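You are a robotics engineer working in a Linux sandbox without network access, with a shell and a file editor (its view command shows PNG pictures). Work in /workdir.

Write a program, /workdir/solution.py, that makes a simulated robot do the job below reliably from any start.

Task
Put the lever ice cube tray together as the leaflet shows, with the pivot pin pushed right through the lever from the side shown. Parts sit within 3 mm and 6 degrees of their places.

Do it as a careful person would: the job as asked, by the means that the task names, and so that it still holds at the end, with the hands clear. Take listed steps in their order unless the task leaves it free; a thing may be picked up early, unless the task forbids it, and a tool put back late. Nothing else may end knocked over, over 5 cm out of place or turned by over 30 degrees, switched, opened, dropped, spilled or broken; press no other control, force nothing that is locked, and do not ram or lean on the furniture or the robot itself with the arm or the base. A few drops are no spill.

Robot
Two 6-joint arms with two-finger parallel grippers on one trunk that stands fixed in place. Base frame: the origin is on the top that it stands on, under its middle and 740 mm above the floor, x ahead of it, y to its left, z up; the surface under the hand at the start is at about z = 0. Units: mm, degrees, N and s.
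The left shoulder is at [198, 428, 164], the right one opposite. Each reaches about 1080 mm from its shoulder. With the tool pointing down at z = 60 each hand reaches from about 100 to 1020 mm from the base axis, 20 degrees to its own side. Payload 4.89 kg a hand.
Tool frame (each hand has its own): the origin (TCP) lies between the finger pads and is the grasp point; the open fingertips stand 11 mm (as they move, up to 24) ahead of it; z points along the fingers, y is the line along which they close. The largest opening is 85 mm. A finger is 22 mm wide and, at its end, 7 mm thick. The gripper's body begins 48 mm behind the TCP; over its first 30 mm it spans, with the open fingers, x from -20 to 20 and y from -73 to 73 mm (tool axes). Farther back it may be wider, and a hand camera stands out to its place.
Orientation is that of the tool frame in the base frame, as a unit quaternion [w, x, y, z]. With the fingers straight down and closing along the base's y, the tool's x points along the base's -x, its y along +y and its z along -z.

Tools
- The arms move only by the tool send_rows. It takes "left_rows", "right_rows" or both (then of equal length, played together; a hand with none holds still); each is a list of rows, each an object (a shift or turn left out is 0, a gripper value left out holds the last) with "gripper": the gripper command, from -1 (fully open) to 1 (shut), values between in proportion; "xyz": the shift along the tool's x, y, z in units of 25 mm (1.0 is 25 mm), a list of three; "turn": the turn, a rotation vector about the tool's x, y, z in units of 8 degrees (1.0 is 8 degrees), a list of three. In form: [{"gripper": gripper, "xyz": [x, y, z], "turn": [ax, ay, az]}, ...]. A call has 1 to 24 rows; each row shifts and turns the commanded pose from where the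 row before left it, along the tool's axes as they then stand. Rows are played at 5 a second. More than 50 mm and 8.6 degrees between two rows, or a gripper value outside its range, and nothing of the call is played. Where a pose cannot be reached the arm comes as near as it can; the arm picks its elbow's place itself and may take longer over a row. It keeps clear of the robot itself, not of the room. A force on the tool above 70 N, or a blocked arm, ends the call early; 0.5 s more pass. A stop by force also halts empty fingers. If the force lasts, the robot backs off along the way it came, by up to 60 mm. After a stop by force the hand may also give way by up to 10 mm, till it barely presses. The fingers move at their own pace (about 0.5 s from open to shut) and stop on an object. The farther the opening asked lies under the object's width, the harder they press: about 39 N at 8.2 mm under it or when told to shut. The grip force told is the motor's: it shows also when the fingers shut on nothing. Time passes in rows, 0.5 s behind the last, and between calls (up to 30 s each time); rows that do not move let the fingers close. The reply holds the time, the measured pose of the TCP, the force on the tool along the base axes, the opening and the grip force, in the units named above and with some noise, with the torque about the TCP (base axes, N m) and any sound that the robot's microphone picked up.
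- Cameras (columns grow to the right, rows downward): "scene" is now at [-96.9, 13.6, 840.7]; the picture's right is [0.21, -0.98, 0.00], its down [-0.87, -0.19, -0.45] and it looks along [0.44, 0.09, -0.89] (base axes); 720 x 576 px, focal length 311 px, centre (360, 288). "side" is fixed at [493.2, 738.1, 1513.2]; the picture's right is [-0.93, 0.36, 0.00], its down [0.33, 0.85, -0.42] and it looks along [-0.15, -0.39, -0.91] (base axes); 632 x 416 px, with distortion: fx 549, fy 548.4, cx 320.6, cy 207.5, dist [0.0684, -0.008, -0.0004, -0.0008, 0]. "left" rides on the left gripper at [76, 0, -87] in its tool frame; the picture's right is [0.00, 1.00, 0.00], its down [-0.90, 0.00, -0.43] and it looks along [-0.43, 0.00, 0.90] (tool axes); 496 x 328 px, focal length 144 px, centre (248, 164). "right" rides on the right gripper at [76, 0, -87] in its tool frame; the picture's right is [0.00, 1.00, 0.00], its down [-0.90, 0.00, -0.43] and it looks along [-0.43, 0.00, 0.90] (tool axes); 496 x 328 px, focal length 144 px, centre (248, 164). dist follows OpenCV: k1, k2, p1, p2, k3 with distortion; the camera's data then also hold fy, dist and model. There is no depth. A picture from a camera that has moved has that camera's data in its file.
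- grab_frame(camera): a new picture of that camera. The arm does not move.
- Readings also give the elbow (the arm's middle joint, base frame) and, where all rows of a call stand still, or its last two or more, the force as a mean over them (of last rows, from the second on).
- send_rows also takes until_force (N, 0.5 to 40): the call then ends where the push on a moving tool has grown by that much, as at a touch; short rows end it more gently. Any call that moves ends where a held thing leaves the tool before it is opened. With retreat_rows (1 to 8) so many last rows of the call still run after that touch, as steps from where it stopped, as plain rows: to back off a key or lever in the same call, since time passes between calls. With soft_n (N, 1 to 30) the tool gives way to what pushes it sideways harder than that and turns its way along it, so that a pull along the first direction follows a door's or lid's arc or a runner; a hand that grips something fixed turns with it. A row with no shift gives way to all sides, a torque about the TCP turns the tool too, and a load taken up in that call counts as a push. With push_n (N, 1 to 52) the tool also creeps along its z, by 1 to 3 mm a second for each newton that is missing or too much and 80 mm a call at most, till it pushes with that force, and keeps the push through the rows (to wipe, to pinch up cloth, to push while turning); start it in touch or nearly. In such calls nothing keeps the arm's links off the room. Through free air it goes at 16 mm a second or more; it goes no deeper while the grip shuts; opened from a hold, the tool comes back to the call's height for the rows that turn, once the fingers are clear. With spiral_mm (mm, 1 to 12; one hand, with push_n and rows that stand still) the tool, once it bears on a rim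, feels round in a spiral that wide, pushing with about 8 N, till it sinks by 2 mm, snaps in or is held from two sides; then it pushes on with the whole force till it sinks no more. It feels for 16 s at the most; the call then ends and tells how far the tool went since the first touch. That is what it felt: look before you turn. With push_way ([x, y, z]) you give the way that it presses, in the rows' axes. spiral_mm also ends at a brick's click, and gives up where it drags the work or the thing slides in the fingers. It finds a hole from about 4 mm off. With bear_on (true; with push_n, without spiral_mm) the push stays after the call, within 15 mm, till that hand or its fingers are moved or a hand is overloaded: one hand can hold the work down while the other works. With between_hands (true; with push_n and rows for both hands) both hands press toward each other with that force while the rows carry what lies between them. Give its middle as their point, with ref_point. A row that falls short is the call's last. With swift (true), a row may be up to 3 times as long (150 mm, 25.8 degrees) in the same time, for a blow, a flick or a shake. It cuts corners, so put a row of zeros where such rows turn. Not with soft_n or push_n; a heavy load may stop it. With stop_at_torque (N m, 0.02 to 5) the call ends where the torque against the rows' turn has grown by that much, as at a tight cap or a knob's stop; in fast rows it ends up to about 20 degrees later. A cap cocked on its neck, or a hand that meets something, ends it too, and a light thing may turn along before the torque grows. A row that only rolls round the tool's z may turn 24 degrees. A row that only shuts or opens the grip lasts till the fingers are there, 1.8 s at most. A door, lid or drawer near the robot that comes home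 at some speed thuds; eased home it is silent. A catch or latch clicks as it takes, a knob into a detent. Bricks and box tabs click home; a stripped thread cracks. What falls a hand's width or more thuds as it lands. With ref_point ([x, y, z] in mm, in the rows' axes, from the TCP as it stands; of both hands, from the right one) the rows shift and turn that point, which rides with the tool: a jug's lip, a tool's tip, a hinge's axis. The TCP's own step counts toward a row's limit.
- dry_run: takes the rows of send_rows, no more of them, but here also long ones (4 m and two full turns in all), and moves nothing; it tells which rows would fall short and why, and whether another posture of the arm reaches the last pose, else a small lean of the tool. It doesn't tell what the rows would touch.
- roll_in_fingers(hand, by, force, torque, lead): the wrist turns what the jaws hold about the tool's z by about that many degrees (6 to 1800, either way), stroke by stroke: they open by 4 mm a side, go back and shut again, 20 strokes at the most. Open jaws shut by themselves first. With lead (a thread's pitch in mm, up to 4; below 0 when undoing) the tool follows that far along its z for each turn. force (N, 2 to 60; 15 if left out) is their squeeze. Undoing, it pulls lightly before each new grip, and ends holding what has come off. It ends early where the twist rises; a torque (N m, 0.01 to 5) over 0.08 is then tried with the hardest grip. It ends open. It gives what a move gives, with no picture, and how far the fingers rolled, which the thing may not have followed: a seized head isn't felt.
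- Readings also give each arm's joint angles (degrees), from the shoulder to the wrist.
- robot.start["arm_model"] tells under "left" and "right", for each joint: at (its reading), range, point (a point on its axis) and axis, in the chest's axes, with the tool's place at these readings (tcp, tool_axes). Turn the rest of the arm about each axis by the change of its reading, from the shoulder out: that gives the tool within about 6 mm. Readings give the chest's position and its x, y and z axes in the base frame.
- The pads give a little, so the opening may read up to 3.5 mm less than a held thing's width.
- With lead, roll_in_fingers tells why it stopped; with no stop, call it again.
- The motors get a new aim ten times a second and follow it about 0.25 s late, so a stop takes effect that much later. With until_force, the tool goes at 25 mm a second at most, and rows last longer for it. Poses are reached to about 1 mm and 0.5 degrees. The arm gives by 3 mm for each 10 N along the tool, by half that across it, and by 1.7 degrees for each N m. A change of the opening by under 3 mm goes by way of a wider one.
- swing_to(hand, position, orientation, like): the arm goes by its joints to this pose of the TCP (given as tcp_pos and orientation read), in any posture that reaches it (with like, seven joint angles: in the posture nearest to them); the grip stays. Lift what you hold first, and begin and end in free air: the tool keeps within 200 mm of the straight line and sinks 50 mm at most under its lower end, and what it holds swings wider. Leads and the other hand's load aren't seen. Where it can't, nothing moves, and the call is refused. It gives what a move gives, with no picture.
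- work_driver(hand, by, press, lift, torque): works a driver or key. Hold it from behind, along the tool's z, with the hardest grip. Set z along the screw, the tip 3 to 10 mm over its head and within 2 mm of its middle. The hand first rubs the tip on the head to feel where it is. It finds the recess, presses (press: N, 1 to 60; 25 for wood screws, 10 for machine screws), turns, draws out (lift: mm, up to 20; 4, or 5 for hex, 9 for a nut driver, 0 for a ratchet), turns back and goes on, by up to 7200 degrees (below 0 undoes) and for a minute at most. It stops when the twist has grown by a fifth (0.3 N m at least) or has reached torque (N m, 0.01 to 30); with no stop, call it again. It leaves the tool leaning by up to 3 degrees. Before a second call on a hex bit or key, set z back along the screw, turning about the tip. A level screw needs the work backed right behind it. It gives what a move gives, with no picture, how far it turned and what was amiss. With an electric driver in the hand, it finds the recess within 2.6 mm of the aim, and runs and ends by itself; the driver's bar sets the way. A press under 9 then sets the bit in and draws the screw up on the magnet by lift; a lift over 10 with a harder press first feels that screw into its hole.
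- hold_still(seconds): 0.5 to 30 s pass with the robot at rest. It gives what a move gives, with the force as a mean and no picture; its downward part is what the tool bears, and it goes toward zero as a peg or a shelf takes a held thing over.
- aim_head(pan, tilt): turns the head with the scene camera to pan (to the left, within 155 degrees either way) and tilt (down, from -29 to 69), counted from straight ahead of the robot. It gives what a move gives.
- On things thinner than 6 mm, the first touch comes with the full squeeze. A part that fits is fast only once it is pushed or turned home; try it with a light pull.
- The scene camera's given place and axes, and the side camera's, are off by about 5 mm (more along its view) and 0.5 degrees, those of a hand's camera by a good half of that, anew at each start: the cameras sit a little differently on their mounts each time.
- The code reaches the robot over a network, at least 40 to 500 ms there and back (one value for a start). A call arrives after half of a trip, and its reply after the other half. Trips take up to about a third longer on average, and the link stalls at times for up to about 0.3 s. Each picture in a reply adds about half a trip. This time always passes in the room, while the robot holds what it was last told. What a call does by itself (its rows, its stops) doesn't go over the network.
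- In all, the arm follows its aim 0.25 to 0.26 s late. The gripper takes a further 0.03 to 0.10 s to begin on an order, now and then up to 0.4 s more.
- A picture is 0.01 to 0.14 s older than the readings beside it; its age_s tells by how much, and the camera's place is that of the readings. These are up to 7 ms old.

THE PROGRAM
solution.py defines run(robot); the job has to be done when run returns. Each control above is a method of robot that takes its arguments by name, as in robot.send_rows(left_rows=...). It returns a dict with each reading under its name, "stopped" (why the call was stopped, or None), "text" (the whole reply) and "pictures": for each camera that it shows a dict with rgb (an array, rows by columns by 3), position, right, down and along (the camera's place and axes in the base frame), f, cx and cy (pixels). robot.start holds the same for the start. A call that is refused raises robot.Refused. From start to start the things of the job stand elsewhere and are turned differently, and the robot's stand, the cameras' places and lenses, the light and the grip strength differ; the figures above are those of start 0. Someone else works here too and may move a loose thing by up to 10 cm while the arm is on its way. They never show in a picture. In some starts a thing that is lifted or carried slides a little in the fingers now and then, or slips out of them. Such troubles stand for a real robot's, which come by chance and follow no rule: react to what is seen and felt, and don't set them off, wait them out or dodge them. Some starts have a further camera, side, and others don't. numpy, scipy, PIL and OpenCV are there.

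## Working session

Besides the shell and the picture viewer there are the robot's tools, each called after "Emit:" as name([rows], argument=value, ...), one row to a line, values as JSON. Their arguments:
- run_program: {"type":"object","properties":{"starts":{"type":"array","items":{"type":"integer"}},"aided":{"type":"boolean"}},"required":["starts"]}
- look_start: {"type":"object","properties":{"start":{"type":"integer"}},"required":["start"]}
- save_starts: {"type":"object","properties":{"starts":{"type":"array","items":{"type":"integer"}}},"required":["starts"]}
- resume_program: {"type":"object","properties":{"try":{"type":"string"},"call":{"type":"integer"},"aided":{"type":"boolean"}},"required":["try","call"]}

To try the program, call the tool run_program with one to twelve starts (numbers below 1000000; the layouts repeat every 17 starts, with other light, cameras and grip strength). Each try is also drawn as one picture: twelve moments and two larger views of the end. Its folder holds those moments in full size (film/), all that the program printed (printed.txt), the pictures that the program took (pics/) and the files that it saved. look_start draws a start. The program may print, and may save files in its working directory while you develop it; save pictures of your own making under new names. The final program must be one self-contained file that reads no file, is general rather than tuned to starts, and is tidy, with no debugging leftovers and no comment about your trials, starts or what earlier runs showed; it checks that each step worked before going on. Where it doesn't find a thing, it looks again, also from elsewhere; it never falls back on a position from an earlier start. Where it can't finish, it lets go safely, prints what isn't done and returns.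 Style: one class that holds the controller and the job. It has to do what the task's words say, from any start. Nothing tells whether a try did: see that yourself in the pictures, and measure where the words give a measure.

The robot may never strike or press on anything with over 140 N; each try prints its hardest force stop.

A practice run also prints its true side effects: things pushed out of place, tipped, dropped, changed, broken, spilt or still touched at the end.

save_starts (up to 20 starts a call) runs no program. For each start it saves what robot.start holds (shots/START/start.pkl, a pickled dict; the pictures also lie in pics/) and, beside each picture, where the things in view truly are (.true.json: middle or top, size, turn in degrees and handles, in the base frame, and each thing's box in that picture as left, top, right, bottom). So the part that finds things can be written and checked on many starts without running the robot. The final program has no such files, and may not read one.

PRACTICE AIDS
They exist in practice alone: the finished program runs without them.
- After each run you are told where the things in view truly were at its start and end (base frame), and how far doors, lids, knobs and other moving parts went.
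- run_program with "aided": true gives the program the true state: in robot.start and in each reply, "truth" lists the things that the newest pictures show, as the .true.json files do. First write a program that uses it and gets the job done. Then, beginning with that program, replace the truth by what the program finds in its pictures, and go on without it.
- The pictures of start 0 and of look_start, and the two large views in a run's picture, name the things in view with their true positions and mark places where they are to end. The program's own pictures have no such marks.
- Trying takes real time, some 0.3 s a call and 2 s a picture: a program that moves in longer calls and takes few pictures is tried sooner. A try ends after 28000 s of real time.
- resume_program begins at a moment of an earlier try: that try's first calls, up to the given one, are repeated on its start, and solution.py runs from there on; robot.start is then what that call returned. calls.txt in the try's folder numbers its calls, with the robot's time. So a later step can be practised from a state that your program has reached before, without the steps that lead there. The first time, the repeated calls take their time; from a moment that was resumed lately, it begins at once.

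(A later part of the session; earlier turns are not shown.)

Emit:
run_program(starts=[43,37,46,47,48,49,50,51,52,53,55,56], aided=true)

```text
start 43: the program ran to its end; ended at 659 s after 557 calls; force stops 0; side effects: none; picture: runs/022_start43/film.png
truly, at the start (base frame, mm): ice cube pan middle [185.0, 119.0, 19.0], turned 71.0 degrees; slotted spine middle [424.0, -206.0, 36.0], turned -98.0 degrees; divider middle [433.0, 450.0, 29.0], turned -113.0 degrees; divider middle [417.0, 411.0, 29.0], turned -113.0 degrees; divider middle [400.0, 372.0, 29.0], turned -113.0 degrees; divider middle [384.0, 334.0, 29.0], turned -113.0 degrees; divider middle [367.0, 295.0, 29.0], turned -113.0 degrees; divider middle [350.0, 257.0, 29.0], turned -113.0 degrees; link rail middle [339.0, -102.0, 18.0], turned -82.0 degrees; lever middle [164.0, -235.0, 10.0], turned -104.0 degrees; pivot pin middle [384.0, 84.0, 7.0], turned -83.0 degrees; leaflet middle [648.0, 89.0, 133.0], turned -83.0 degrees; divider stand middle [392.0, 353.0, 9.0], turned -113.0 degrees; rail rest middle [339.0, -102.0, 6.0], turned -82.0 degrees; spine stand middle [424.0, -206.0, 8.0], turned -98.0 degrees
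truly, at the end (base frame, mm): ice cube pan middle [180.0, 121.0, 19.0], turned 73.0 degrees; slotted spine middle [179.0, 121.0, 35.0], turned 73.0 degrees; divider middle [195.0, 170.0, 28.0], turned -107.0 degrees; divider middle [185.0, 137.0, 28.0], turned -107.0 degrees; divider middle [175.0, 104.0, 28.0], turned -107.0 degrees; divider middle [165.0, 72.0, 28.0], turned -107.0 degrees; divider middle [154.0, 40.0, 28.0], turned -107.0 degrees; divider middle [205.0, 202.0, 28.0], turned -108.0 degrees; link rail middle [180.0, 121.0, 42.0], turned -107.0 degrees; lever middle [183.0, 136.0, 57.0], turned 73.0 degrees; pivot pin middle [216.0, 222.0, 57.0], turned 72.0 degrees
['The tray is assembled.\n']

start 37: the program ran to its end; ended at 675 s after 401 calls; force stops 0; side effects: none; picture: runs/022_start37/film.png
truly, at the start (base frame, mm): ice cube pan middle [375.0, -15.0, 19.0], turned -169.0 degrees; slotted spine middle [468.0, -450.0, 36.0], turned -77.0 degrees; divider middle [360.0, 317.0, 29.0], turned -86.0 degrees; divider middle [363.0, 275.0, 29.0], turned -86.0 degrees; divider middle [366.0, 233.0, 29.0], turned -86.0 degrees; divider middle [369.0, 191.0, 29.0], turned -86.0 degrees; divider middle [372.0, 149.0, 29.0], turned -86.0 degrees; divider middle [375.0, 107.0, 29.0], turned -86.0 degrees; link rail middle [339.0, -429.0, 18.0], turned -114.0 degrees; lever middle [191.0, -496.0, 10.0], turned -101.0 degrees; pivot pin middle [414.0, -251.0, 7.0], turned -70.0 degrees; divider stand middle [367.0, 212.0, 9.0], turned -86.0 degrees; leaflet middle [657.0, -48.0, 133.0], turned -99.0 degrees; spine stand middle [468.0, -450.0, 8.0], turned -77.0 degrees
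truly, at the end (base frame, mm): ice cube pan middle [375.0, -15.0, 19.0], turned -169.0 degrees; slotted spine middle [375.0, -15.0, 35.0], turned 11.0 degrees; divider middle [425.0, -5.0, 28.0], turned -170.0 degrees; divider middle [458.0, 1.0, 28.0], turned -169.0 degrees; divider middle [391.0, -12.0, 28.0], turned -169.0 degrees; divider middle [358.0, -19.0, 28.0], turned -169.0 degrees; divider middle [325.0, -25.0, 28.0], turned -169.0 degrees; divider middle [291.0, -32.0, 28.0], turned -169.0 degrees; link rail middle [375.0, -15.0, 42.0], turned 11.0 degrees; lever middle [391.0, -12.0, 57.0], turned 12.0 degrees; pivot pin middle [482.0, 1.0, 57.0], turned 10.0 degrees
['The tray is assembled.\n']

start 46: the program ran to its end; ended at 622 s after 406 calls; force stops 0; side effects: none; picture: runs/022_start46/film.png
truly, at the start (base frame, mm): ice cube pan middle [224.0, 4.0, 19.0], turned -89.0 degrees; slotted spine middle [398.0, -301.0, 36.0], turned -72.0 degrees; divider middle [241.0, 434.0, 29.0], turned -80.0 degrees; divider middle [248.0, 393.0, 29.0], turned -80.0 degrees; divider middle [255.0, 351.0, 29.0], turned -80.0 degrees; divider middle [262.0, 310.0, 29.0], turned -80.0 degrees; divider middle [269.0, 269.0, 29.0], turned -80.0 degrees; divider middle [276.0, 227.0, 29.0], turned -80.0 degrees; link rail middle [218.0, -297.0, 18.0], turned -112.0 degrees; lever middle [-8.0, -258.0, 10.0], turned -22.0 degrees; pivot pin middle [323.0, -17.0, 7.0], turned -100.0 degrees; leaflet middle [591.0, -6.0, 133.0], turned -88.0 degrees; spine stand middle [398.0, -301.0, 8.0], turned -72.0 degrees
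truly, at the end (base frame, mm): ice cube pan middle [223.0, 5.0, 19.0], turned -90.0 degrees; slotted spine middle [224.0, 5.0, 35.0], turned -90.0 degrees; divider middle [224.0, -80.0, 28.0], turned -90.0 degrees; divider middle [224.0, -46.0, 28.0], turned 90.0 degrees; divider middle [223.0, -11.0, 28.0], turned -90.0 degrees; divider middle [223.0, 23.0, 28.0], turned -90.0 degrees; divider middle [223.0, 56.0, 28.0], turned -90.0 degrees; divider middle [223.0, 90.0, 28.0], turned -90.0 degrees; link rail middle [222.0, 6.0, 42.0], turned -89.0 degrees; lever middle [222.0, -10.0, 57.0], turned -88.0 degrees; pivot pin middle [220.0, -102.0, 58.0], turned -90.0 degrees
['The tray is assembled.\n']

start 47: the program ran to its end; ended at 584 s after 408 calls; force stops 0; side effects: none; picture: runs/022_start47/film.png
truly, at the start (base frame, mm): ice cube pan middle [253.0, -10.0, 19.0], turned 60.0 degrees; slotted spine middle [455.0, -296.0, 36.0], turned -89.0 degrees; divider middle [226.0, 437.0, 29.0], turned -65.0 degrees; divider middle [244.0, 399.0, 29.0], turned -65.0 degrees; divider middle [262.0, 361.0, 29.0], turned -65.0 degrees; divider middle [280.0, 323.0, 29.0], turned -65.0 degrees; divider middle [299.0, 285.0, 29.0], turned -65.0 degrees; divider middle [317.0, 247.0, 29.0], turned -65.0 degrees; link rail middle [383.0, -278.0, 18.0], turned -96.0 degrees; lever middle [163.0, -261.0, 10.0], turned -21.0 degrees; pivot pin middle [447.0, -90.0, 7.0], turned -62.0 degrees; leaflet middle [651.0, -6.0, 133.0], turned -103.0 degrees; spine stand middle [455.0, -296.0, 8.0], turned -89.0 degrees; rail rest middle [383.0, -278.0, 6.0], turned -96.0 degrees
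truly, at the end (base frame, mm): ice cube pan middle [254.0, -11.0, 19.0], turned 60.0 degrees; slotted spine middle [253.0, -11.0, 35.0], turned 60.0 degrees; divider middle [297.0, 62.0, 28.0], turned 60.0 degrees; divider middle [279.0, 33.0, 28.0], turned 60.0 degrees; divider middle [262.0, 3.0, 28.0], turned -120.0 degrees; divider middle [245.0, -26.0, 28.0], turned -120.0 degrees; divider middle [228.0, -55.0, 28.0], turned -120.0 degrees; divider middle [211.0, -85.0, 28.0], turned -120.0 degrees; link rail middle [254.0, -11.0, 42.0], turned -120.0 degrees; lever middle [261.0, 3.0, 57.0], turned 60.0 degrees; pivot pin middle [310.0, 80.0, 58.0], turned 60.0 degrees
['The tray is assembled.\n']

start 48: the program ran to its end; ended at 574 s after 338 calls; force stops 0; side effects: none; picture: runs/022_start48/film.png
truly, at the start (base frame, mm): ice cube pan middle [251.0, 18.0, 19.0], turned -98.0 degrees; slotted spine middle [332.0, -325.0, 36.0], turned -102.0 degrees; divider middle [266.0, 460.0, 29.0], turned -62.0 degrees; divider middle [285.0, 423.0, 29.0], turned -62.0 degrees; divider middle [304.0, 386.0, 29.0], turned -62.0 degrees; divider middle [324.0, 348.0, 29.0], turned -62.0 degrees; divider middle [343.0, 311.0, 29.0], turned -62.0 degrees; divider middle [363.0, 274.0, 29.0], turned -62.0 degrees; link rail middle [235.0, -284.0, 18.0], turned -96.0 degrees; lever middle [47.0, -212.0, 10.0], turned 32.0 degrees; pivot pin middle [391.0, 19.0, 7.0], turned -102.0 degrees; leaflet middle [587.0, 122.0, 133.0], turned -76.0 degrees
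truly, at the end (base frame, mm): ice cube pan middle [250.0, 16.0, 19.0], turned -98.0 degrees; slotted spine middle [251.0, 16.0, 35.0], turned -98.0 degrees; divider middle [238.0, -68.0, 28.0], turned -99.0 degrees; divider middle [243.0, -35.0, 28.0], turned -98.0 degrees; divider middle [248.0, -1.0, 28.0], turned -99.0 degrees; divider middle [253.0, 33.0, 28.0], turned -99.0 degrees; divider middle [258.0, 67.0, 28.0], turned -98.0 degrees; divider middle [263.0, 100.0, 28.0], turned -98.0 degrees; link rail middle [250.0, 17.0, 42.0], turned -98.0 degrees; lever middle [248.0, 0.0, 57.0], turned -98.0 degrees; pivot pin middle [231.0, -90.0, 58.0], turned -98.0 degrees
['The tray is assembled.\n']

start 49: the program ran to its end; ended at 1218 s after 619 calls; force stops 0; side effects: none; picture: runs/022_start49/film.png
truly, at the start (base frame, mm): ice cube pan middle [195.0, 63.0, 19.0], turned 9.0 degrees; slotted spine middle [384.0, -104.0, 36.0], turned -95.0 degrees; divider middle [365.0, 552.0, 29.0], turned -110.0 degrees; divider middle [351.0, 513.0, 29.0], turned -110.0 degrees; divider middle [336.0, 473.0, 29.0], turned -110.0 degrees; divider middle [322.0, 434.0, 29.0], turned -110.0 degrees; divider middle [308.0, 395.0, 29.0], turned -110.0 degrees; divider middle [293.0, 355.0, 29.0], turned -110.0 degrees; link rail middle [261.0, -131.0, 18.0], turned -73.0 degrees; lever middle [50.0, -151.0, 10.0], turned 37.0 degrees; pivot pin middle [364.0, 171.0, 7.0], turned -65.0 degrees; leaflet middle [574.0, 222.0, 133.0], turned -74.0 degrees; spine stand middle [384.0, -104.0, 8.0], turned -95.0 degrees; rail rest middle [261.0, -131.0, 6.0], turned -73.0 degrees
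truly, at the end (base frame, mm): ice cube pan middle [194.0, 55.0, 19.0], turned 12.0 degrees; slotted spine middle [194.0, 55.0, 35.0], turned 12.0 degrees; divider middle [365.0, 552.0, 29.0], turned -110.0 degrees; divider middle [351.0, 513.0, 29.0], turned -110.0 degrees; divider middle [336.0, 473.0, 29.0], turned -110.0 degrees; divider middle [322.0, 434.0, 29.0], turned -110.0 degrees; divider middle [308.0, 395.0, 29.0], turned -110.0 degrees; divider middle [111.0, 40.0, 45.0], turned 12.0 degrees; link rail middle [261.0, -131.0, 18.0], turned -73.0 degrees; lever middle [50.0, -151.0, 10.0], turned 37.0 degrees; pivot pin middle [364.0, 171.0, 7.0], turned -65.0 degrees
["Not done: dividers, link rail, lever, pivot pin (the divider doesn't go into its place).\n"]

start 50: the program ran to its end; ended at 578 s after 355 calls; force stops 0; side effects: none; picture: runs/022_start50/film.png
truly, at the start (base frame, mm): ice cube pan middle [280.0, -66.0, 19.0], turned -169.0 degrees; slotted spine middle [458.0, -396.0, 36.0], turned -86.0 degrees; divider middle [293.0, 268.0, 29.0], turned -75.0 degrees; divider middle [304.0, 227.0, 29.0], turned -75.0 degrees; divider middle [316.0, 187.0, 29.0], turned -75.0 degrees; divider middle [327.0, 146.0, 29.0], turned -75.0 degrees; divider middle [338.0, 106.0, 29.0], turned -75.0 degrees; divider middle [349.0, 65.0, 29.0], turned -75.0 degrees; link rail middle [375.0, -356.0, 18.0], turned -93.0 degrees; lever middle [228.0, -357.0, 10.0], turned -71.0 degrees; pivot pin middle [313.0, -244.0, 7.0], turned -93.0 degrees; leaflet middle [670.0, -121.0, 133.0], turned -87.0 degrees; spine stand middle [458.0, -396.0, 8.0], turned -86.0 degrees; rail rest middle [375.0, -356.0, 6.0], turned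 -93.0 degrees; divider stand middle [321.0, 167.0, 9.0], turned -75.0 degrees
truly, at the end (base frame, mm): ice cube pan middle [280.0, -67.0, 19.0], turned -169.0 degrees; slotted spine middle [280.0, -66.0, 35.0], turned 11.0 degrees; divider middle [363.0, -50.0, 28.0], turned -169.0 degrees; divider middle [330.0, -57.0, 28.0], turned -169.0 degrees; divider middle [297.0, -63.0, 28.0], turned -169.0 degrees; divider middle [263.0, -70.0, 28.0], turned -169.0 degrees; divider middle [230.0, -77.0, 28.0], turned -169.0 degrees; divider middle [197.0, -83.0, 28.0], turned -169.0 degrees; link rail middle [280.0, -66.0, 42.0], turned 11.0 degrees; lever middle [295.0, -64.0, 57.0], turned 12.0 degrees; pivot pin middle [386.0, -50.0, 58.0], turned 10.0 degrees
['The tray is assembled.\n']

start 51: the program ran to its end; ended at 940 s after 592 calls; force stops 0; side effects: none; picture: runs/022_start51/film.png
truly, at the start (base frame, mm): ice cube pan middle [280.0, 109.0, 19.0], turned 66.0 degrees; slotted spine middle [504.0, -207.0, 36.0], turned -117.0 degrees; divider middle [311.0, 530.0, 29.0], turned -59.0 degrees; divider middle [332.0, 494.0, 29.0], turned -59.0 degrees; divider middle [354.0, 458.0, 29.0], turned -59.0 degrees; divider middle [375.0, 422.0, 29.0], turned -59.0 degrees; divider middle [397.0, 386.0, 29.0], turned -59.0 degrees; divider middle [418.0, 350.0, 29.0], turned -59.0 degrees; link rail middle [282.0, -216.0, 18.0], turned -97.0 degrees; lever middle [143.0, -196.0, 10.0], turned 136.0 degrees; pivot pin middle [444.0, -24.0, 7.0], turned -107.0 degrees; leaflet middle [603.0, 229.0, 133.0], turned -93.0 degrees; spine stand middle [504.0, -207.0, 8.0], turned -117.0 degrees; rail rest middle [282.0,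 -216.0, 6.0], turned -97.0 degrees
truly, at the end (base frame, mm): ice cube pan middle [277.0, 103.0, 19.0], turned 66.0 degrees; slotted spine middle [277.0, 103.0, 35.0], turned -114.0 degrees; divider middle [243.0, 25.0, 28.0], turned -114.0 degrees; divider middle [257.0, 56.0, 28.0], turned -114.0 degrees; divider middle [270.0, 88.0, 28.0], turned -114.0 degrees; divider middle [284.0, 119.0, 28.0], turned -114.0 degrees; divider middle [297.0, 150.0, 28.0], turned -114.0 degrees; divider middle [311.0, 181.0, 28.0], turned -114.0 degrees; link rail middle [277.0, 102.0, 42.0], turned -113.0 degrees; lever middle [270.0, 89.0, 57.0], turned -112.0 degrees; pivot pin middle [231.0, 5.0, 58.0], turned -114.0 degrees
['The tray is assembled.\n']

start 52: the program ran to its end; ended at 581 s after 357 calls; force stops 0; side effects: none; picture: runs/022_start52/film.png
truly, at the start (base frame, mm): ice cube pan middle [231.0, 40.0, 19.0], turned -49.0 degrees; slotted spine middle [435.0, -297.0, 36.0], turned -77.0 degrees; divider middle [282.0, 437.0, 29.0], turned -118.0 degrees; divider middle [263.0, 400.0, 29.0], turned -118.0 degrees; divider middle [243.0, 363.0, 29.0], turned -118.0 degrees; divider middle [224.0, 326.0, 29.0], turned -118.0 degrees; divider middle [204.0, 288.0, 29.0], turned -118.0 degrees; divider middle [185.0, 251.0, 29.0], turned -118.0 degrees; link rail middle [301.0, -212.0, 18.0], turned -77.0 degrees; lever middle [144.0, -189.0, 10.0], turned 134.0 degrees; pivot pin middle [451.0, 12.0, 7.0], turned -77.0 degrees; leaflet middle [595.0, -62.0, 133.0], turned -90.0 degrees
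truly, at the end (base frame, mm): ice cube pan middle [231.0, 40.0, 19.0], turned -49.0 degrees; slotted spine middle [231.0, 40.0, 35.0], turned 131.0 degrees; divider middle [175.0, 104.0, 28.0], turned 131.0 degrees; divider middle [198.0, 79.0, 28.0], turned 131.0 degrees; divider middle [220.0, 53.0, 28.0], turned 132.0 degrees; divider middle [242.0, 27.0, 28.0], turned 131.0 degrees; divider middle [265.0, 2.0, 28.0], turned 131.0 degrees; divider middle [287.0, -24.0, 28.0], turned 131.0 degrees; link rail middle [232.0, 40.0, 42.0], turned -49.0 degrees; lever middle [220.0, 52.0, 57.0], turned 132.0 degrees; pivot pin middle [163.0, 124.0, 58.0], turned 131.0 degrees
['The tray is assembled.\n']

start 53: the program ran to its end; ended at 539 s after 344 calls; force stops 0; side effects: none; picture: runs/022_start53/film.png
truly, at the start (base frame, mm): ice cube pan middle [218.0, -10.0, 19.0], turned 6.0 degrees; slotted spine middle [442.0, -345.0, 36.0], turned -91.0 degrees; divider middle [283.0, 439.0, 29.0], turned -88.0 degrees; divider middle [284.0, 397.0, 29.0], turned -88.0 degrees; divider middle [285.0, 355.0, 29.0], turned -88.0 degrees; divider middle [287.0, 313.0, 29.0], turned -88.0 degrees; divider middle [288.0, 271.0, 29.0], turned -88.0 degrees; divider middle [289.0, 229.0, 29.0], turned -88.0 degrees; link rail middle [350.0, -306.0, 18.0], turned -97.0 degrees; lever middle [106.0, -209.0, 10.0], turned -149.0 degrees; pivot pin middle [442.0, -25.0, 7.0], turned -73.0 degrees; leaflet middle [652.0, -95.0, 133.0], turned -75.0 degrees; divider stand middle [286.0, 334.0, 9.0], turned -88.0 degrees; rail rest middle [350.0, -306.0, 6.0], turned -97.0 degrees; spine stand middle [442.0, -345.0, 8.0], turned -91.0 degrees
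truly, at the end (base frame, mm): ice cube pan middle [219.0, -11.0, 19.0], turned 7.0 degrees; slotted spine middle [219.0, -10.0, 35.0], turned 7.0 degrees; divider middle [303.0, -1.0, 28.0], turned -173.0 degrees; divider middle [270.0, -5.0, 28.0], turned -173.0 degrees; divider middle [236.0, -9.0, 28.0], turned -173.0 degrees; divider middle [202.0, -13.0, 28.0], turned -173.0 degrees; divider middle [168.0, -17.0, 28.0], turned -173.0 degrees; divider middle [135.0, -21.0, 28.0], turned -173.0 degrees; link rail middle [219.0, -11.0, 42.0], turned 6.0 degrees; lever middle [235.0, -9.0, 57.0], turned 7.0 degrees; pivot pin middle [326.0, -1.0, 58.0], turned 6.0 degrees
['The tray is assembled.\n']

start 55: the program ran to its end; ended at 580 s after 365 calls; force stops 0; side effects: none; picture: runs/022_start55/film.png
truly, at the start (base frame, mm): ice cube pan middle [241.0, -33.0, 19.0], turned 107.0 degrees; slotted spine middle [467.0, -288.0, 36.0], turned -90.0 degrees; divider middle [312.0, 356.0, 29.0], turned -116.0 degrees; divider middle [293.0, 319.0, 29.0], turned -116.0 degrees; divider middle [275.0, 281.0, 29.0], turned -116.0 degrees; divider middle [256.0, 243.0, 29.0], turned -116.0 degrees; divider middle [237.0, 205.0, 29.0], turned -116.0 degrees; divider middle [219.0, 168.0, 29.0], turned -116.0 degrees; link rail middle [384.0, -313.0, 18.0], turned -88.0 degrees; lever middle [303.0, -335.0, 10.0], turned -81.0 degrees; pivot pin middle [286.0, -198.0, 7.0], turned -95.0 degrees; leaflet middle [662.0, -72.0, 133.0], turned -95.0 degrees; divider stand middle [265.0, 262.0, 9.0], turned -116.0 degrees; spine stand middle [467.0, -288.0, 8.0], turned -90.0 degrees; rail rest middle [384.0, -313.0, 6.0], turned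 -88.0 degrees
truly, at the end (base frame, mm): ice cube pan middle [244.0, -35.0, 19.0], turned 108.0 degrees; slotted spine middle [244.0, -35.0, 35.0], turned -72.0 degrees; divider middle [269.0, -116.0, 28.0], turned 107.0 degrees; divider middle [259.0, -84.0, 28.0], turned 107.0 degrees; divider middle [249.0, -51.0, 28.0], turned 107.0 degrees; divider middle [239.0, -19.0, 28.0], turned -73.0 degrees; divider middle [228.0, 14.0, 28.0], turned -73.0 degrees; divider middle [218.0, 46.0, 28.0], turned -73.0 degrees; link rail middle [245.0, -34.0, 42.0], turned -72.0 degrees; lever middle [246.0, -50.0, 57.0], turned -70.0 degrees; pivot pin middle [272.0, -139.0, 58.0], turned -73.0 degrees
['The tray is assembled.\n']

start 56: the program ran to its end; ended at 680 s after 428 calls; force stops 0; side effects: none; picture: runs/022_start56/film.png
truly, at the start (base frame, mm): ice cube pan middle [201.0, -99.0, 19.0], turned 29.0 degrees; slotted spine middle [493.0, -401.0, 36.0], turned -72.0 degrees; divider middle [266.0, 331.0, 29.0], turned -89.0 degrees; divider middle [267.0, 289.0, 29.0], turned -89.0 degrees; divider middle [267.0, 247.0, 29.0], turned -89.0 degrees; divider middle [268.0, 205.0, 29.0], turned -89.0 degrees; divider middle [268.0, 163.0, 29.0], turned -89.0 degrees; divider middle [269.0, 121.0, 29.0], turned -89.0 degrees; link rail middle [366.0, -326.0, 18.0], turned -65.0 degrees; lever middle [192.0, -307.0, 10.0], turned 157.0 degrees; pivot pin middle [479.0, -89.0, 7.0], turned -121.0 degrees; leaflet middle [665.0, 37.0, 133.0], turned -91.0 degrees; spine stand middle [493.0, -401.0, 8.0], turned -72.0 degrees; rail rest middle [366.0, -326.0, 6.0], turned -65.0 degrees; divider stand middle [267.0, 226.0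, 9.0], turned -89.0 degrees
truly, at the end (base frame, mm): ice cube pan middle [201.0, -102.0, 19.0], turned 29.0 degrees; slotted spine middle [201.0, -102.0, 35.0], turned 29.0 degrees; divider middle [276.0, -62.0, 28.0], turned -151.0 degrees; divider middle [246.0, -78.0, 28.0], turned -151.0 degrees; divider middle [216.0, -94.0, 28.0], turned -151.0 degrees; divider middle [186.0, -111.0, 28.0], turned -151.0 degrees; divider middle [157.0, -127.0, 28.0], turned -151.0 degrees; divider middle [127.0, -143.0, 28.0], turned -151.0 degrees; link rail middle [202.0, -102.0, 42.0], turned 29.0 degrees; lever middle [215.0, -94.0, 57.0], turned 29.0 degrees; pivot pin middle [298.0, -55.0, 57.0], turned 28.0 degrees
['The tray is assembled.\n']
```

```bash
cd /workdir && grep END runs/022_*/log.txt | cut -c1-260 && cat runs/022_start49/log.txt | cut -c1-220 | head -150
```

```text
runs/022_start37/log.txt: 674  END [('spine', [0.0, 0.0, 16.0], 0, 2), ('rail', [0.0, 0.0, 23.0], 0, 0), ('lever', [16.3, -0.2, 38.0], 1, 0), ('pin', [108.1, -5.3, 38.0], -1, 96)]
runs/022_start43/log.txt: 659  END [('spine', [-0.3, 1.0, 16.0], 0, 2), ('rail', [0.0, 0.0, 23.0], 0, 0), ('lever', [15.2, 1.6, 38.0], 0, 0), ('pin', [107.1, -4.1, 38.0], -1, 95)]
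runs/022_start46/log.txt: 621  END [('spine', [0.0, 1.0, 16.0], 0, 2), ('rail', [-1.0, -1.0, 23.0], 1, 0), ('lever', [15.0, -1.0, 38.0], 2, 0), ('pin', [107.0, -3.3, 39.0], 0, 95)]
runs/022_start47/log.txt: 583  END [('spine', [-0.5, 0.9, 16.0], 0, 2), ('rail', [0.0, 0.0, 23.0], 0, 0), ('lever', [15.6, 1.0, 38.0], 0, 0), ('pin', [106.8, -2.3, 39.0], 0, 95)]
runs/022_start48/log.txt: 574  END [('spine', [-0.1, 1.0, 16.0], 0, 1), ('rail', [-1.0, -0.1, 23.0], 0, 0), ('lever', [16.1, 0.3, 38.0], 0, 0), ('pin', [107.6, -3.4, 39.0], 0, 95)]
runs/022_start49/log.txt:1218  END [('spine', [0.0, 0.0, 16.0], 0, 0), ('rail', [30.1, -195.4, -1.0], -85, 0), ('lever', [-180.8, -174.5, -9.0], 25, 0), ('pin', [189.1, 81.2, -12.0], -77, 90)]
runs/022_start50/log.txt: 577  END [('spine', [0.2, 1.0, 16.0], 0, 2), ('rail', [0.2, 1.0, 23.0], 0, 0), ('lever', [15.3, 0.0, 38.0], 1, 0), ('pin', [107.3, -4.1, 39.0], -1, 95)]
runs/022_start51/log.txt: 940  END [('spine', [0.0, 0.0, 16.0], 0, 1), ('rail', [0.9, 0.4, 23.0], 1, 0), ('lever', [15.6, -0.7, 38.0], 2, 0), ('pin', [108.2, -2.4, 39.0], 0, 95)]
runs/022_start52/log.txt: 581  END [('spine', [0.0, 0.0, 16.0], 0, 1), ('rail', [-0.7, -0.8, 23.0], 0, 0), ('lever', [16.3, 0.5, 38.0], 1, 0), ('pin', [108.0, -3.5, 39.0], 0, 95)]
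runs/022_start53/log.txt: 538  END [('spine', [0.1, 1.0, 16.0], 0, 1), ('rail', [0.0, 0.0, 23.0], -1, 0), ('lever', [16.1, 0.1, 38.0], 0, 0), ('pin', [107.4, -2.9, 39.0], -1, 95)]
runs/022_start55/log.txt: 580  END [('spine', [0.0, 0.0, 16.0], 0, 1), ('rail', [-0.7, 1.3, 23.0], 0, 0), ('lever', [14.9, -2.6, 38.0], 2, 0), ('pin', [107.6, -4.5, 39.0], -1, 95)]
runs/022_start56/log.txt: 679  END [('spine', [0.0, 0.0, 16.0], 0, 2), ('rail', [0.9, -0.5, 23.0], 0, 0), ('lever', [16.1, 0.3, 38.0], 0, 0), ('pin', [107.7, -5.3, 38.0], -1, 95)]
  34   search leaflet 0.63 
  34   search pan 0.74 err [ 4.2 -0.8  0. ] 1.3 tilt 0
  34   search spine stand 0.82 err [-0.5  1.2  0. ] 0.3 tilt 0
  34   search divider stand 0.61 
  34   search rail 0.51 err [1.1 2.8 0. ] -0.0 tilt 0
  34   search lever 0.54 err [10.6 -4.2  0. ] -0.1 tilt 0
  34   search pin 0.56 err [ 1.6 -1.2  0. ] 4.0 tilt 90
  34  seek ['leaflet', 'pan', 'spine stand', 'divider stand', 'rail', 'lever', 'pin']
  39     align pan 0.86 err [ 0.1 -0.6  0. ] -0.2 tilt 0 #4
  59    fit cal 0.91 5 err [-0.4 -0.3  0. ] -0.4 tilt 0
  63    align spine 0.87 err [-0.   0.1  0.3] -0.7 tilt 0 #10
  75   pick right spine True grip [ 8.7 -0.  28. ] x [ 1. -0. -0.] w 2.2
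  75      go FAIL right [168.6  58.8 157.7] -171
  79     align pan 0.89 err [-0.5 -0.1  0. ] -0.5 tilt 0 #11
  89  lower_in spine True off [-0.  -0.2 -0.1] F [0.1 0.3 0.6] w 2.2
 100   touch_down -0.0
 100    go FAIL right [ 95.6  48.1 102. ] -172
 100    go FAIL right [ 95.6  48.1 102. ] 8
 100    go FAIL right [ 89.5  47.2 102. ] -172
 113   touch_down -0.1
 113  seated spine True
 131     align pan 0.44 err [2.2 2.4 0. ] -0.1 tilt 0 #12
 151    fit cal 0.86 5 err [-0.4 -0.3  0. ] 0.0 tilt 0
 154    align divider 0.95 err [ 0.5 -0.1  0.3] 0.3 tilt 0 #18
 159     go FAIL right [347.5 335.3 116.7] -20
 159     go FAIL right [267.6 282.8 116.7] -110
 159     go FAIL right [319.2 426.6 116.7] 70
 159     go FAIL right [239.4 374.1 116.7] 160
 159     go FAIL right [347.5 335.3 166.7] -20
 159     go FAIL right [267.6 282.8 166.7] -110
 159     go FAIL right [319.2 426.6 166.7] 70
 159     go FAIL right [239.4 374.1 166.7] 160
 171    align divider 0.93 err [0.1 0.2 0.3] -0.3 tilt 0 #19
 184   pick right divider True grip [-16.3   0.   52.6] x [ 0.8 -0.   0.6] w 2.2
 190      INHAND divider [ 4.7  1.  -4.6] tilt 33
 190     align pan 0.94 err [-0.8 -0.2  0. ] -0.8 tilt 0 #20
 203      INHAND divider [ 8.6 -0.3 -6.4] tilt 22
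 203     align pan 0.92 err [-0.3 -0.4  0. ] -0.8 tilt 0 #21
 205   approach True [-1.5  0. ]
 214      INHAND divider [ 8.9 -0.3 -6.3] tilt 22
 214     align pan 0.93 err [-0.3 -0.6  0. ] -0.9 tilt 0 #22
 216   approach True [1.5 0. ]
 225      INHAND divider [ 9.1 -0.  -5.6] tilt 20
 225     align pan 0.93 err [-0.4 -0.6  0. ] -0.7 tilt 0 #23
 228   approach True [0.  1.2]
 237      INHAND divider [10.1  0.1 -6.9] tilt 20
 237     align pan 0.95 err [-0.5 -0.2  0. ] -0.4 tilt 0 #24
 240   approach True [ 0.  -1.2]
 249      INHAND divider [ 9.6  0.3 -6.1] tilt 20
 249     align pan 0.94 err [-0.7 -0.3  0. ] -0.4 tilt 0 #25
 251   approach True [-3.5  0. ]
 260      INHAND divider [ 9.   0.1 -9.6] tilt 24
 260     align pan 0.94 err [-0.7 -0.6  0. ] -0.4 tilt 0 #26
 263   approach True [3.5 0. ]
 272      INHAND divider [10.9  0.9 -9.4] tilt 21
 272     align pan 0.92 err [-0.7 -0.5  0. ] 0.0 tilt 0 #27
 274   approach True [-6.  0.]
 283      INHAND divider [ 11.3   0.6 -10. ] tilt 19
 283     align pan 0.93 err [-0.6 -0.7  0. ] 0.1 tilt 0 #28
 286   approach True [6. 0.]
 295  lower_in divider False off [ 57.    0.2 -58.9] F [ 0.3 -0.3 -0.8] w 2.2
 295   go FAIL right [308.5 349.5 123.9] -20
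 295   go FAIL right [308.5 349.5 163.9] -20
 300  put_back divider None
 313    align divider 0.58 err [  3.2 -43.2   0.3] 0.4 tilt 0 #29
 313   locate divider False
 316    align divider 0.96 err [ 0.2 -0.6  0.3] 0.5 tilt 0 #30
 320     go FAIL right [362.  375.2 116.7] -20
 320     go FAIL right [282.4 322.4 116.7] -110
 320     go FAIL right [333.5 466.4 116.7] 70
 320     go FAIL right [253.8 413.6 116.7] 160
 331    align divider 0.95 err [ 0.2 -0.8  0.3] -0.2 tilt 0 #31
 368    search divider stand 0.56 
 368   seek ['divider stand']
 380    align divider 0.96 err [ 0.2 -0.8  0.3] 0.5 tilt 0 #36
 384     go FAIL right [362.  375.  116.7] -20
 384     go FAIL right [282.4 322.2 116.7] -110
 384     go FAIL right [333.5 466.2 116.7] 70
 384     go FAIL right [253.8 413.3 116.7] 160
 395    align divider 0.96 err [-0.2 -0.6  0.3] -0.1 tilt 0 #37
 432    search divider stand 0.58 
 432   seek ['divider stand']
 444    align divider 0.96 err [ 0.2 -0.8  0.3] 0.3 tilt 0 #42
 449     go FAIL right [362.  374.9 116.7] -20
 449     go FAIL right [282.2 322.3 116.7] -110
 449     go FAIL right [333.6 466.1 116.7] 70
 449     go FAIL right [253.9 413.5 116.7] 160
 460    align divider 0.98 err [ 0.1 -0.8  0.3] -0.3 tilt 0 #43
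 497    search divider stand 0.58 
 497   seek ['divider stand']
 509    align divider 0.95 err [ 0.2 -0.8  0.3] 0.5 tilt 0 #48
 513     go FAIL right [362.  375.1 116.7] -19
 513     go FAIL right [282.4 322.2 116.7] -109
 513     go FAIL right [333.4 466.2 116.7] 71
 513     go FAIL right [253.8 413.4 116.7] 161
 524    align divider 0.95 err [ 0.2 -0.6  0.3] 0.0 tilt 0 #49
 538     go FAIL right [ 260. -790.  320.] -60
 561    search divider stand 0.58 
 561   seek ['divider stand']
 573    align divider 0.94 err [-0.  -0.7  0.3] 0.5 tilt 0 #54
 578     go FAIL right [361.8 375.1 116.7] -20
 578     go FAIL right [282.1 322.3 116.7] -110
 578     go FAIL right [333.3 466.3 116.7] 70
 578     go FAIL right [253.6 413.5 116.7] 160
 588    align divider 0.96 err [ 0.2 -0.7  0.3] -0.1 tilt 0 #55
 602     go FAIL right [ 260. -790.  320.] -60
 625    search divider stand 0.58 
 625   seek ['divider stand']
 638    align divider 0.95 err [ 0.2 -0.9  0.3] 0.5 tilt 0 #60
 642     go FAIL right [362.  374.9 116.7] -20
 642     go FAIL right [282.3 322.1 116.7] -110
 642     go FAIL right [333.4 466.1 116.7] 70
 642     go FAIL right [253.8 413.3 116.7] 160
 653    align divider 0.95 err [-0.1 -0.7  0.3] -0.0 tilt 0 #61
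 666     go FAIL right [ 260. -790.  320.] -60
 690    search divider stand 0.59 
 690   seek ['divider stand']
 702    align divider 0.94 err [-0.1 -0.7  0.3] 0.4 tilt 0 #66
 706     go FAIL right [361.8 375.1 116.7] -20
 706     go FAIL right [282.1 322.4 116.7] -110
 706     go FAIL right [333.3 466.3 116.7] 70
 706     go FAIL right [253.6 413.6 116.7] 160
 717    align divider 0.97 err [ 0.1 -0.8  0.3] -0.2 tilt 0 #67
 754    search divider stand 0.60 
 754   seek ['divider stand']
 767    align divider 0.95 err [ 0.1 -0.8  0.3] 0.4 tilt 0 #72
 771     go FAIL right [361.9 375.  116.7] -20
 771     go FAIL right [282.3 322.2 116.7] -110
 771     go FAIL right [333.5 466.2 116.7] 70
 771     go FAIL right [253.8 413.5 116.7] 160
 781    align divider 0.91 err [ 0.2 -0.8  0.3] -0.3 tilt 0 #73
 818    search divider stand 0.58 
 818   seek ['divider stand']
 831    align divider 0.95 err [ 0.3 -0.7  0.3] 0.5 tilt 0 #78
 835     go FAIL right [362.2 375.1 116.7] -20
 835     go FAIL right [282.5 322.2 116.7] -110
 835     go FAIL right [333.6 466.3 116.7] 70
 835     go FAIL right [253.9 413.4 116.7] 160
 846    align divider 0.92 err [ 0.2 -0.4  0.3] -0.1 tilt 0 #79
 883    search divider stand 0.57 
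 883   seek ['divider stand']
 895    align divider 0.96 err [ 0.2 -0.7  0.3] 0.5 tilt 0 #84
 899     go FAIL right [362.  375.1 116.7] -20
 899     go FAIL right [282.4 322.3 116.7] -110
 899     go FAIL right [333.4 466.3 116.7] 70
 899     go FAIL right [253.8 413.5 116.7] 160
 910    align divider 0.94 err [ 0.1 -0.8  0.3] -0.3 tilt 0 #85
 947    search divider stand 0.57 
 947   seek ['divider stand']
 960    align divider 0.96 err [ 0.1 -0.8  0.3] 0.4 tilt 0 #90
```

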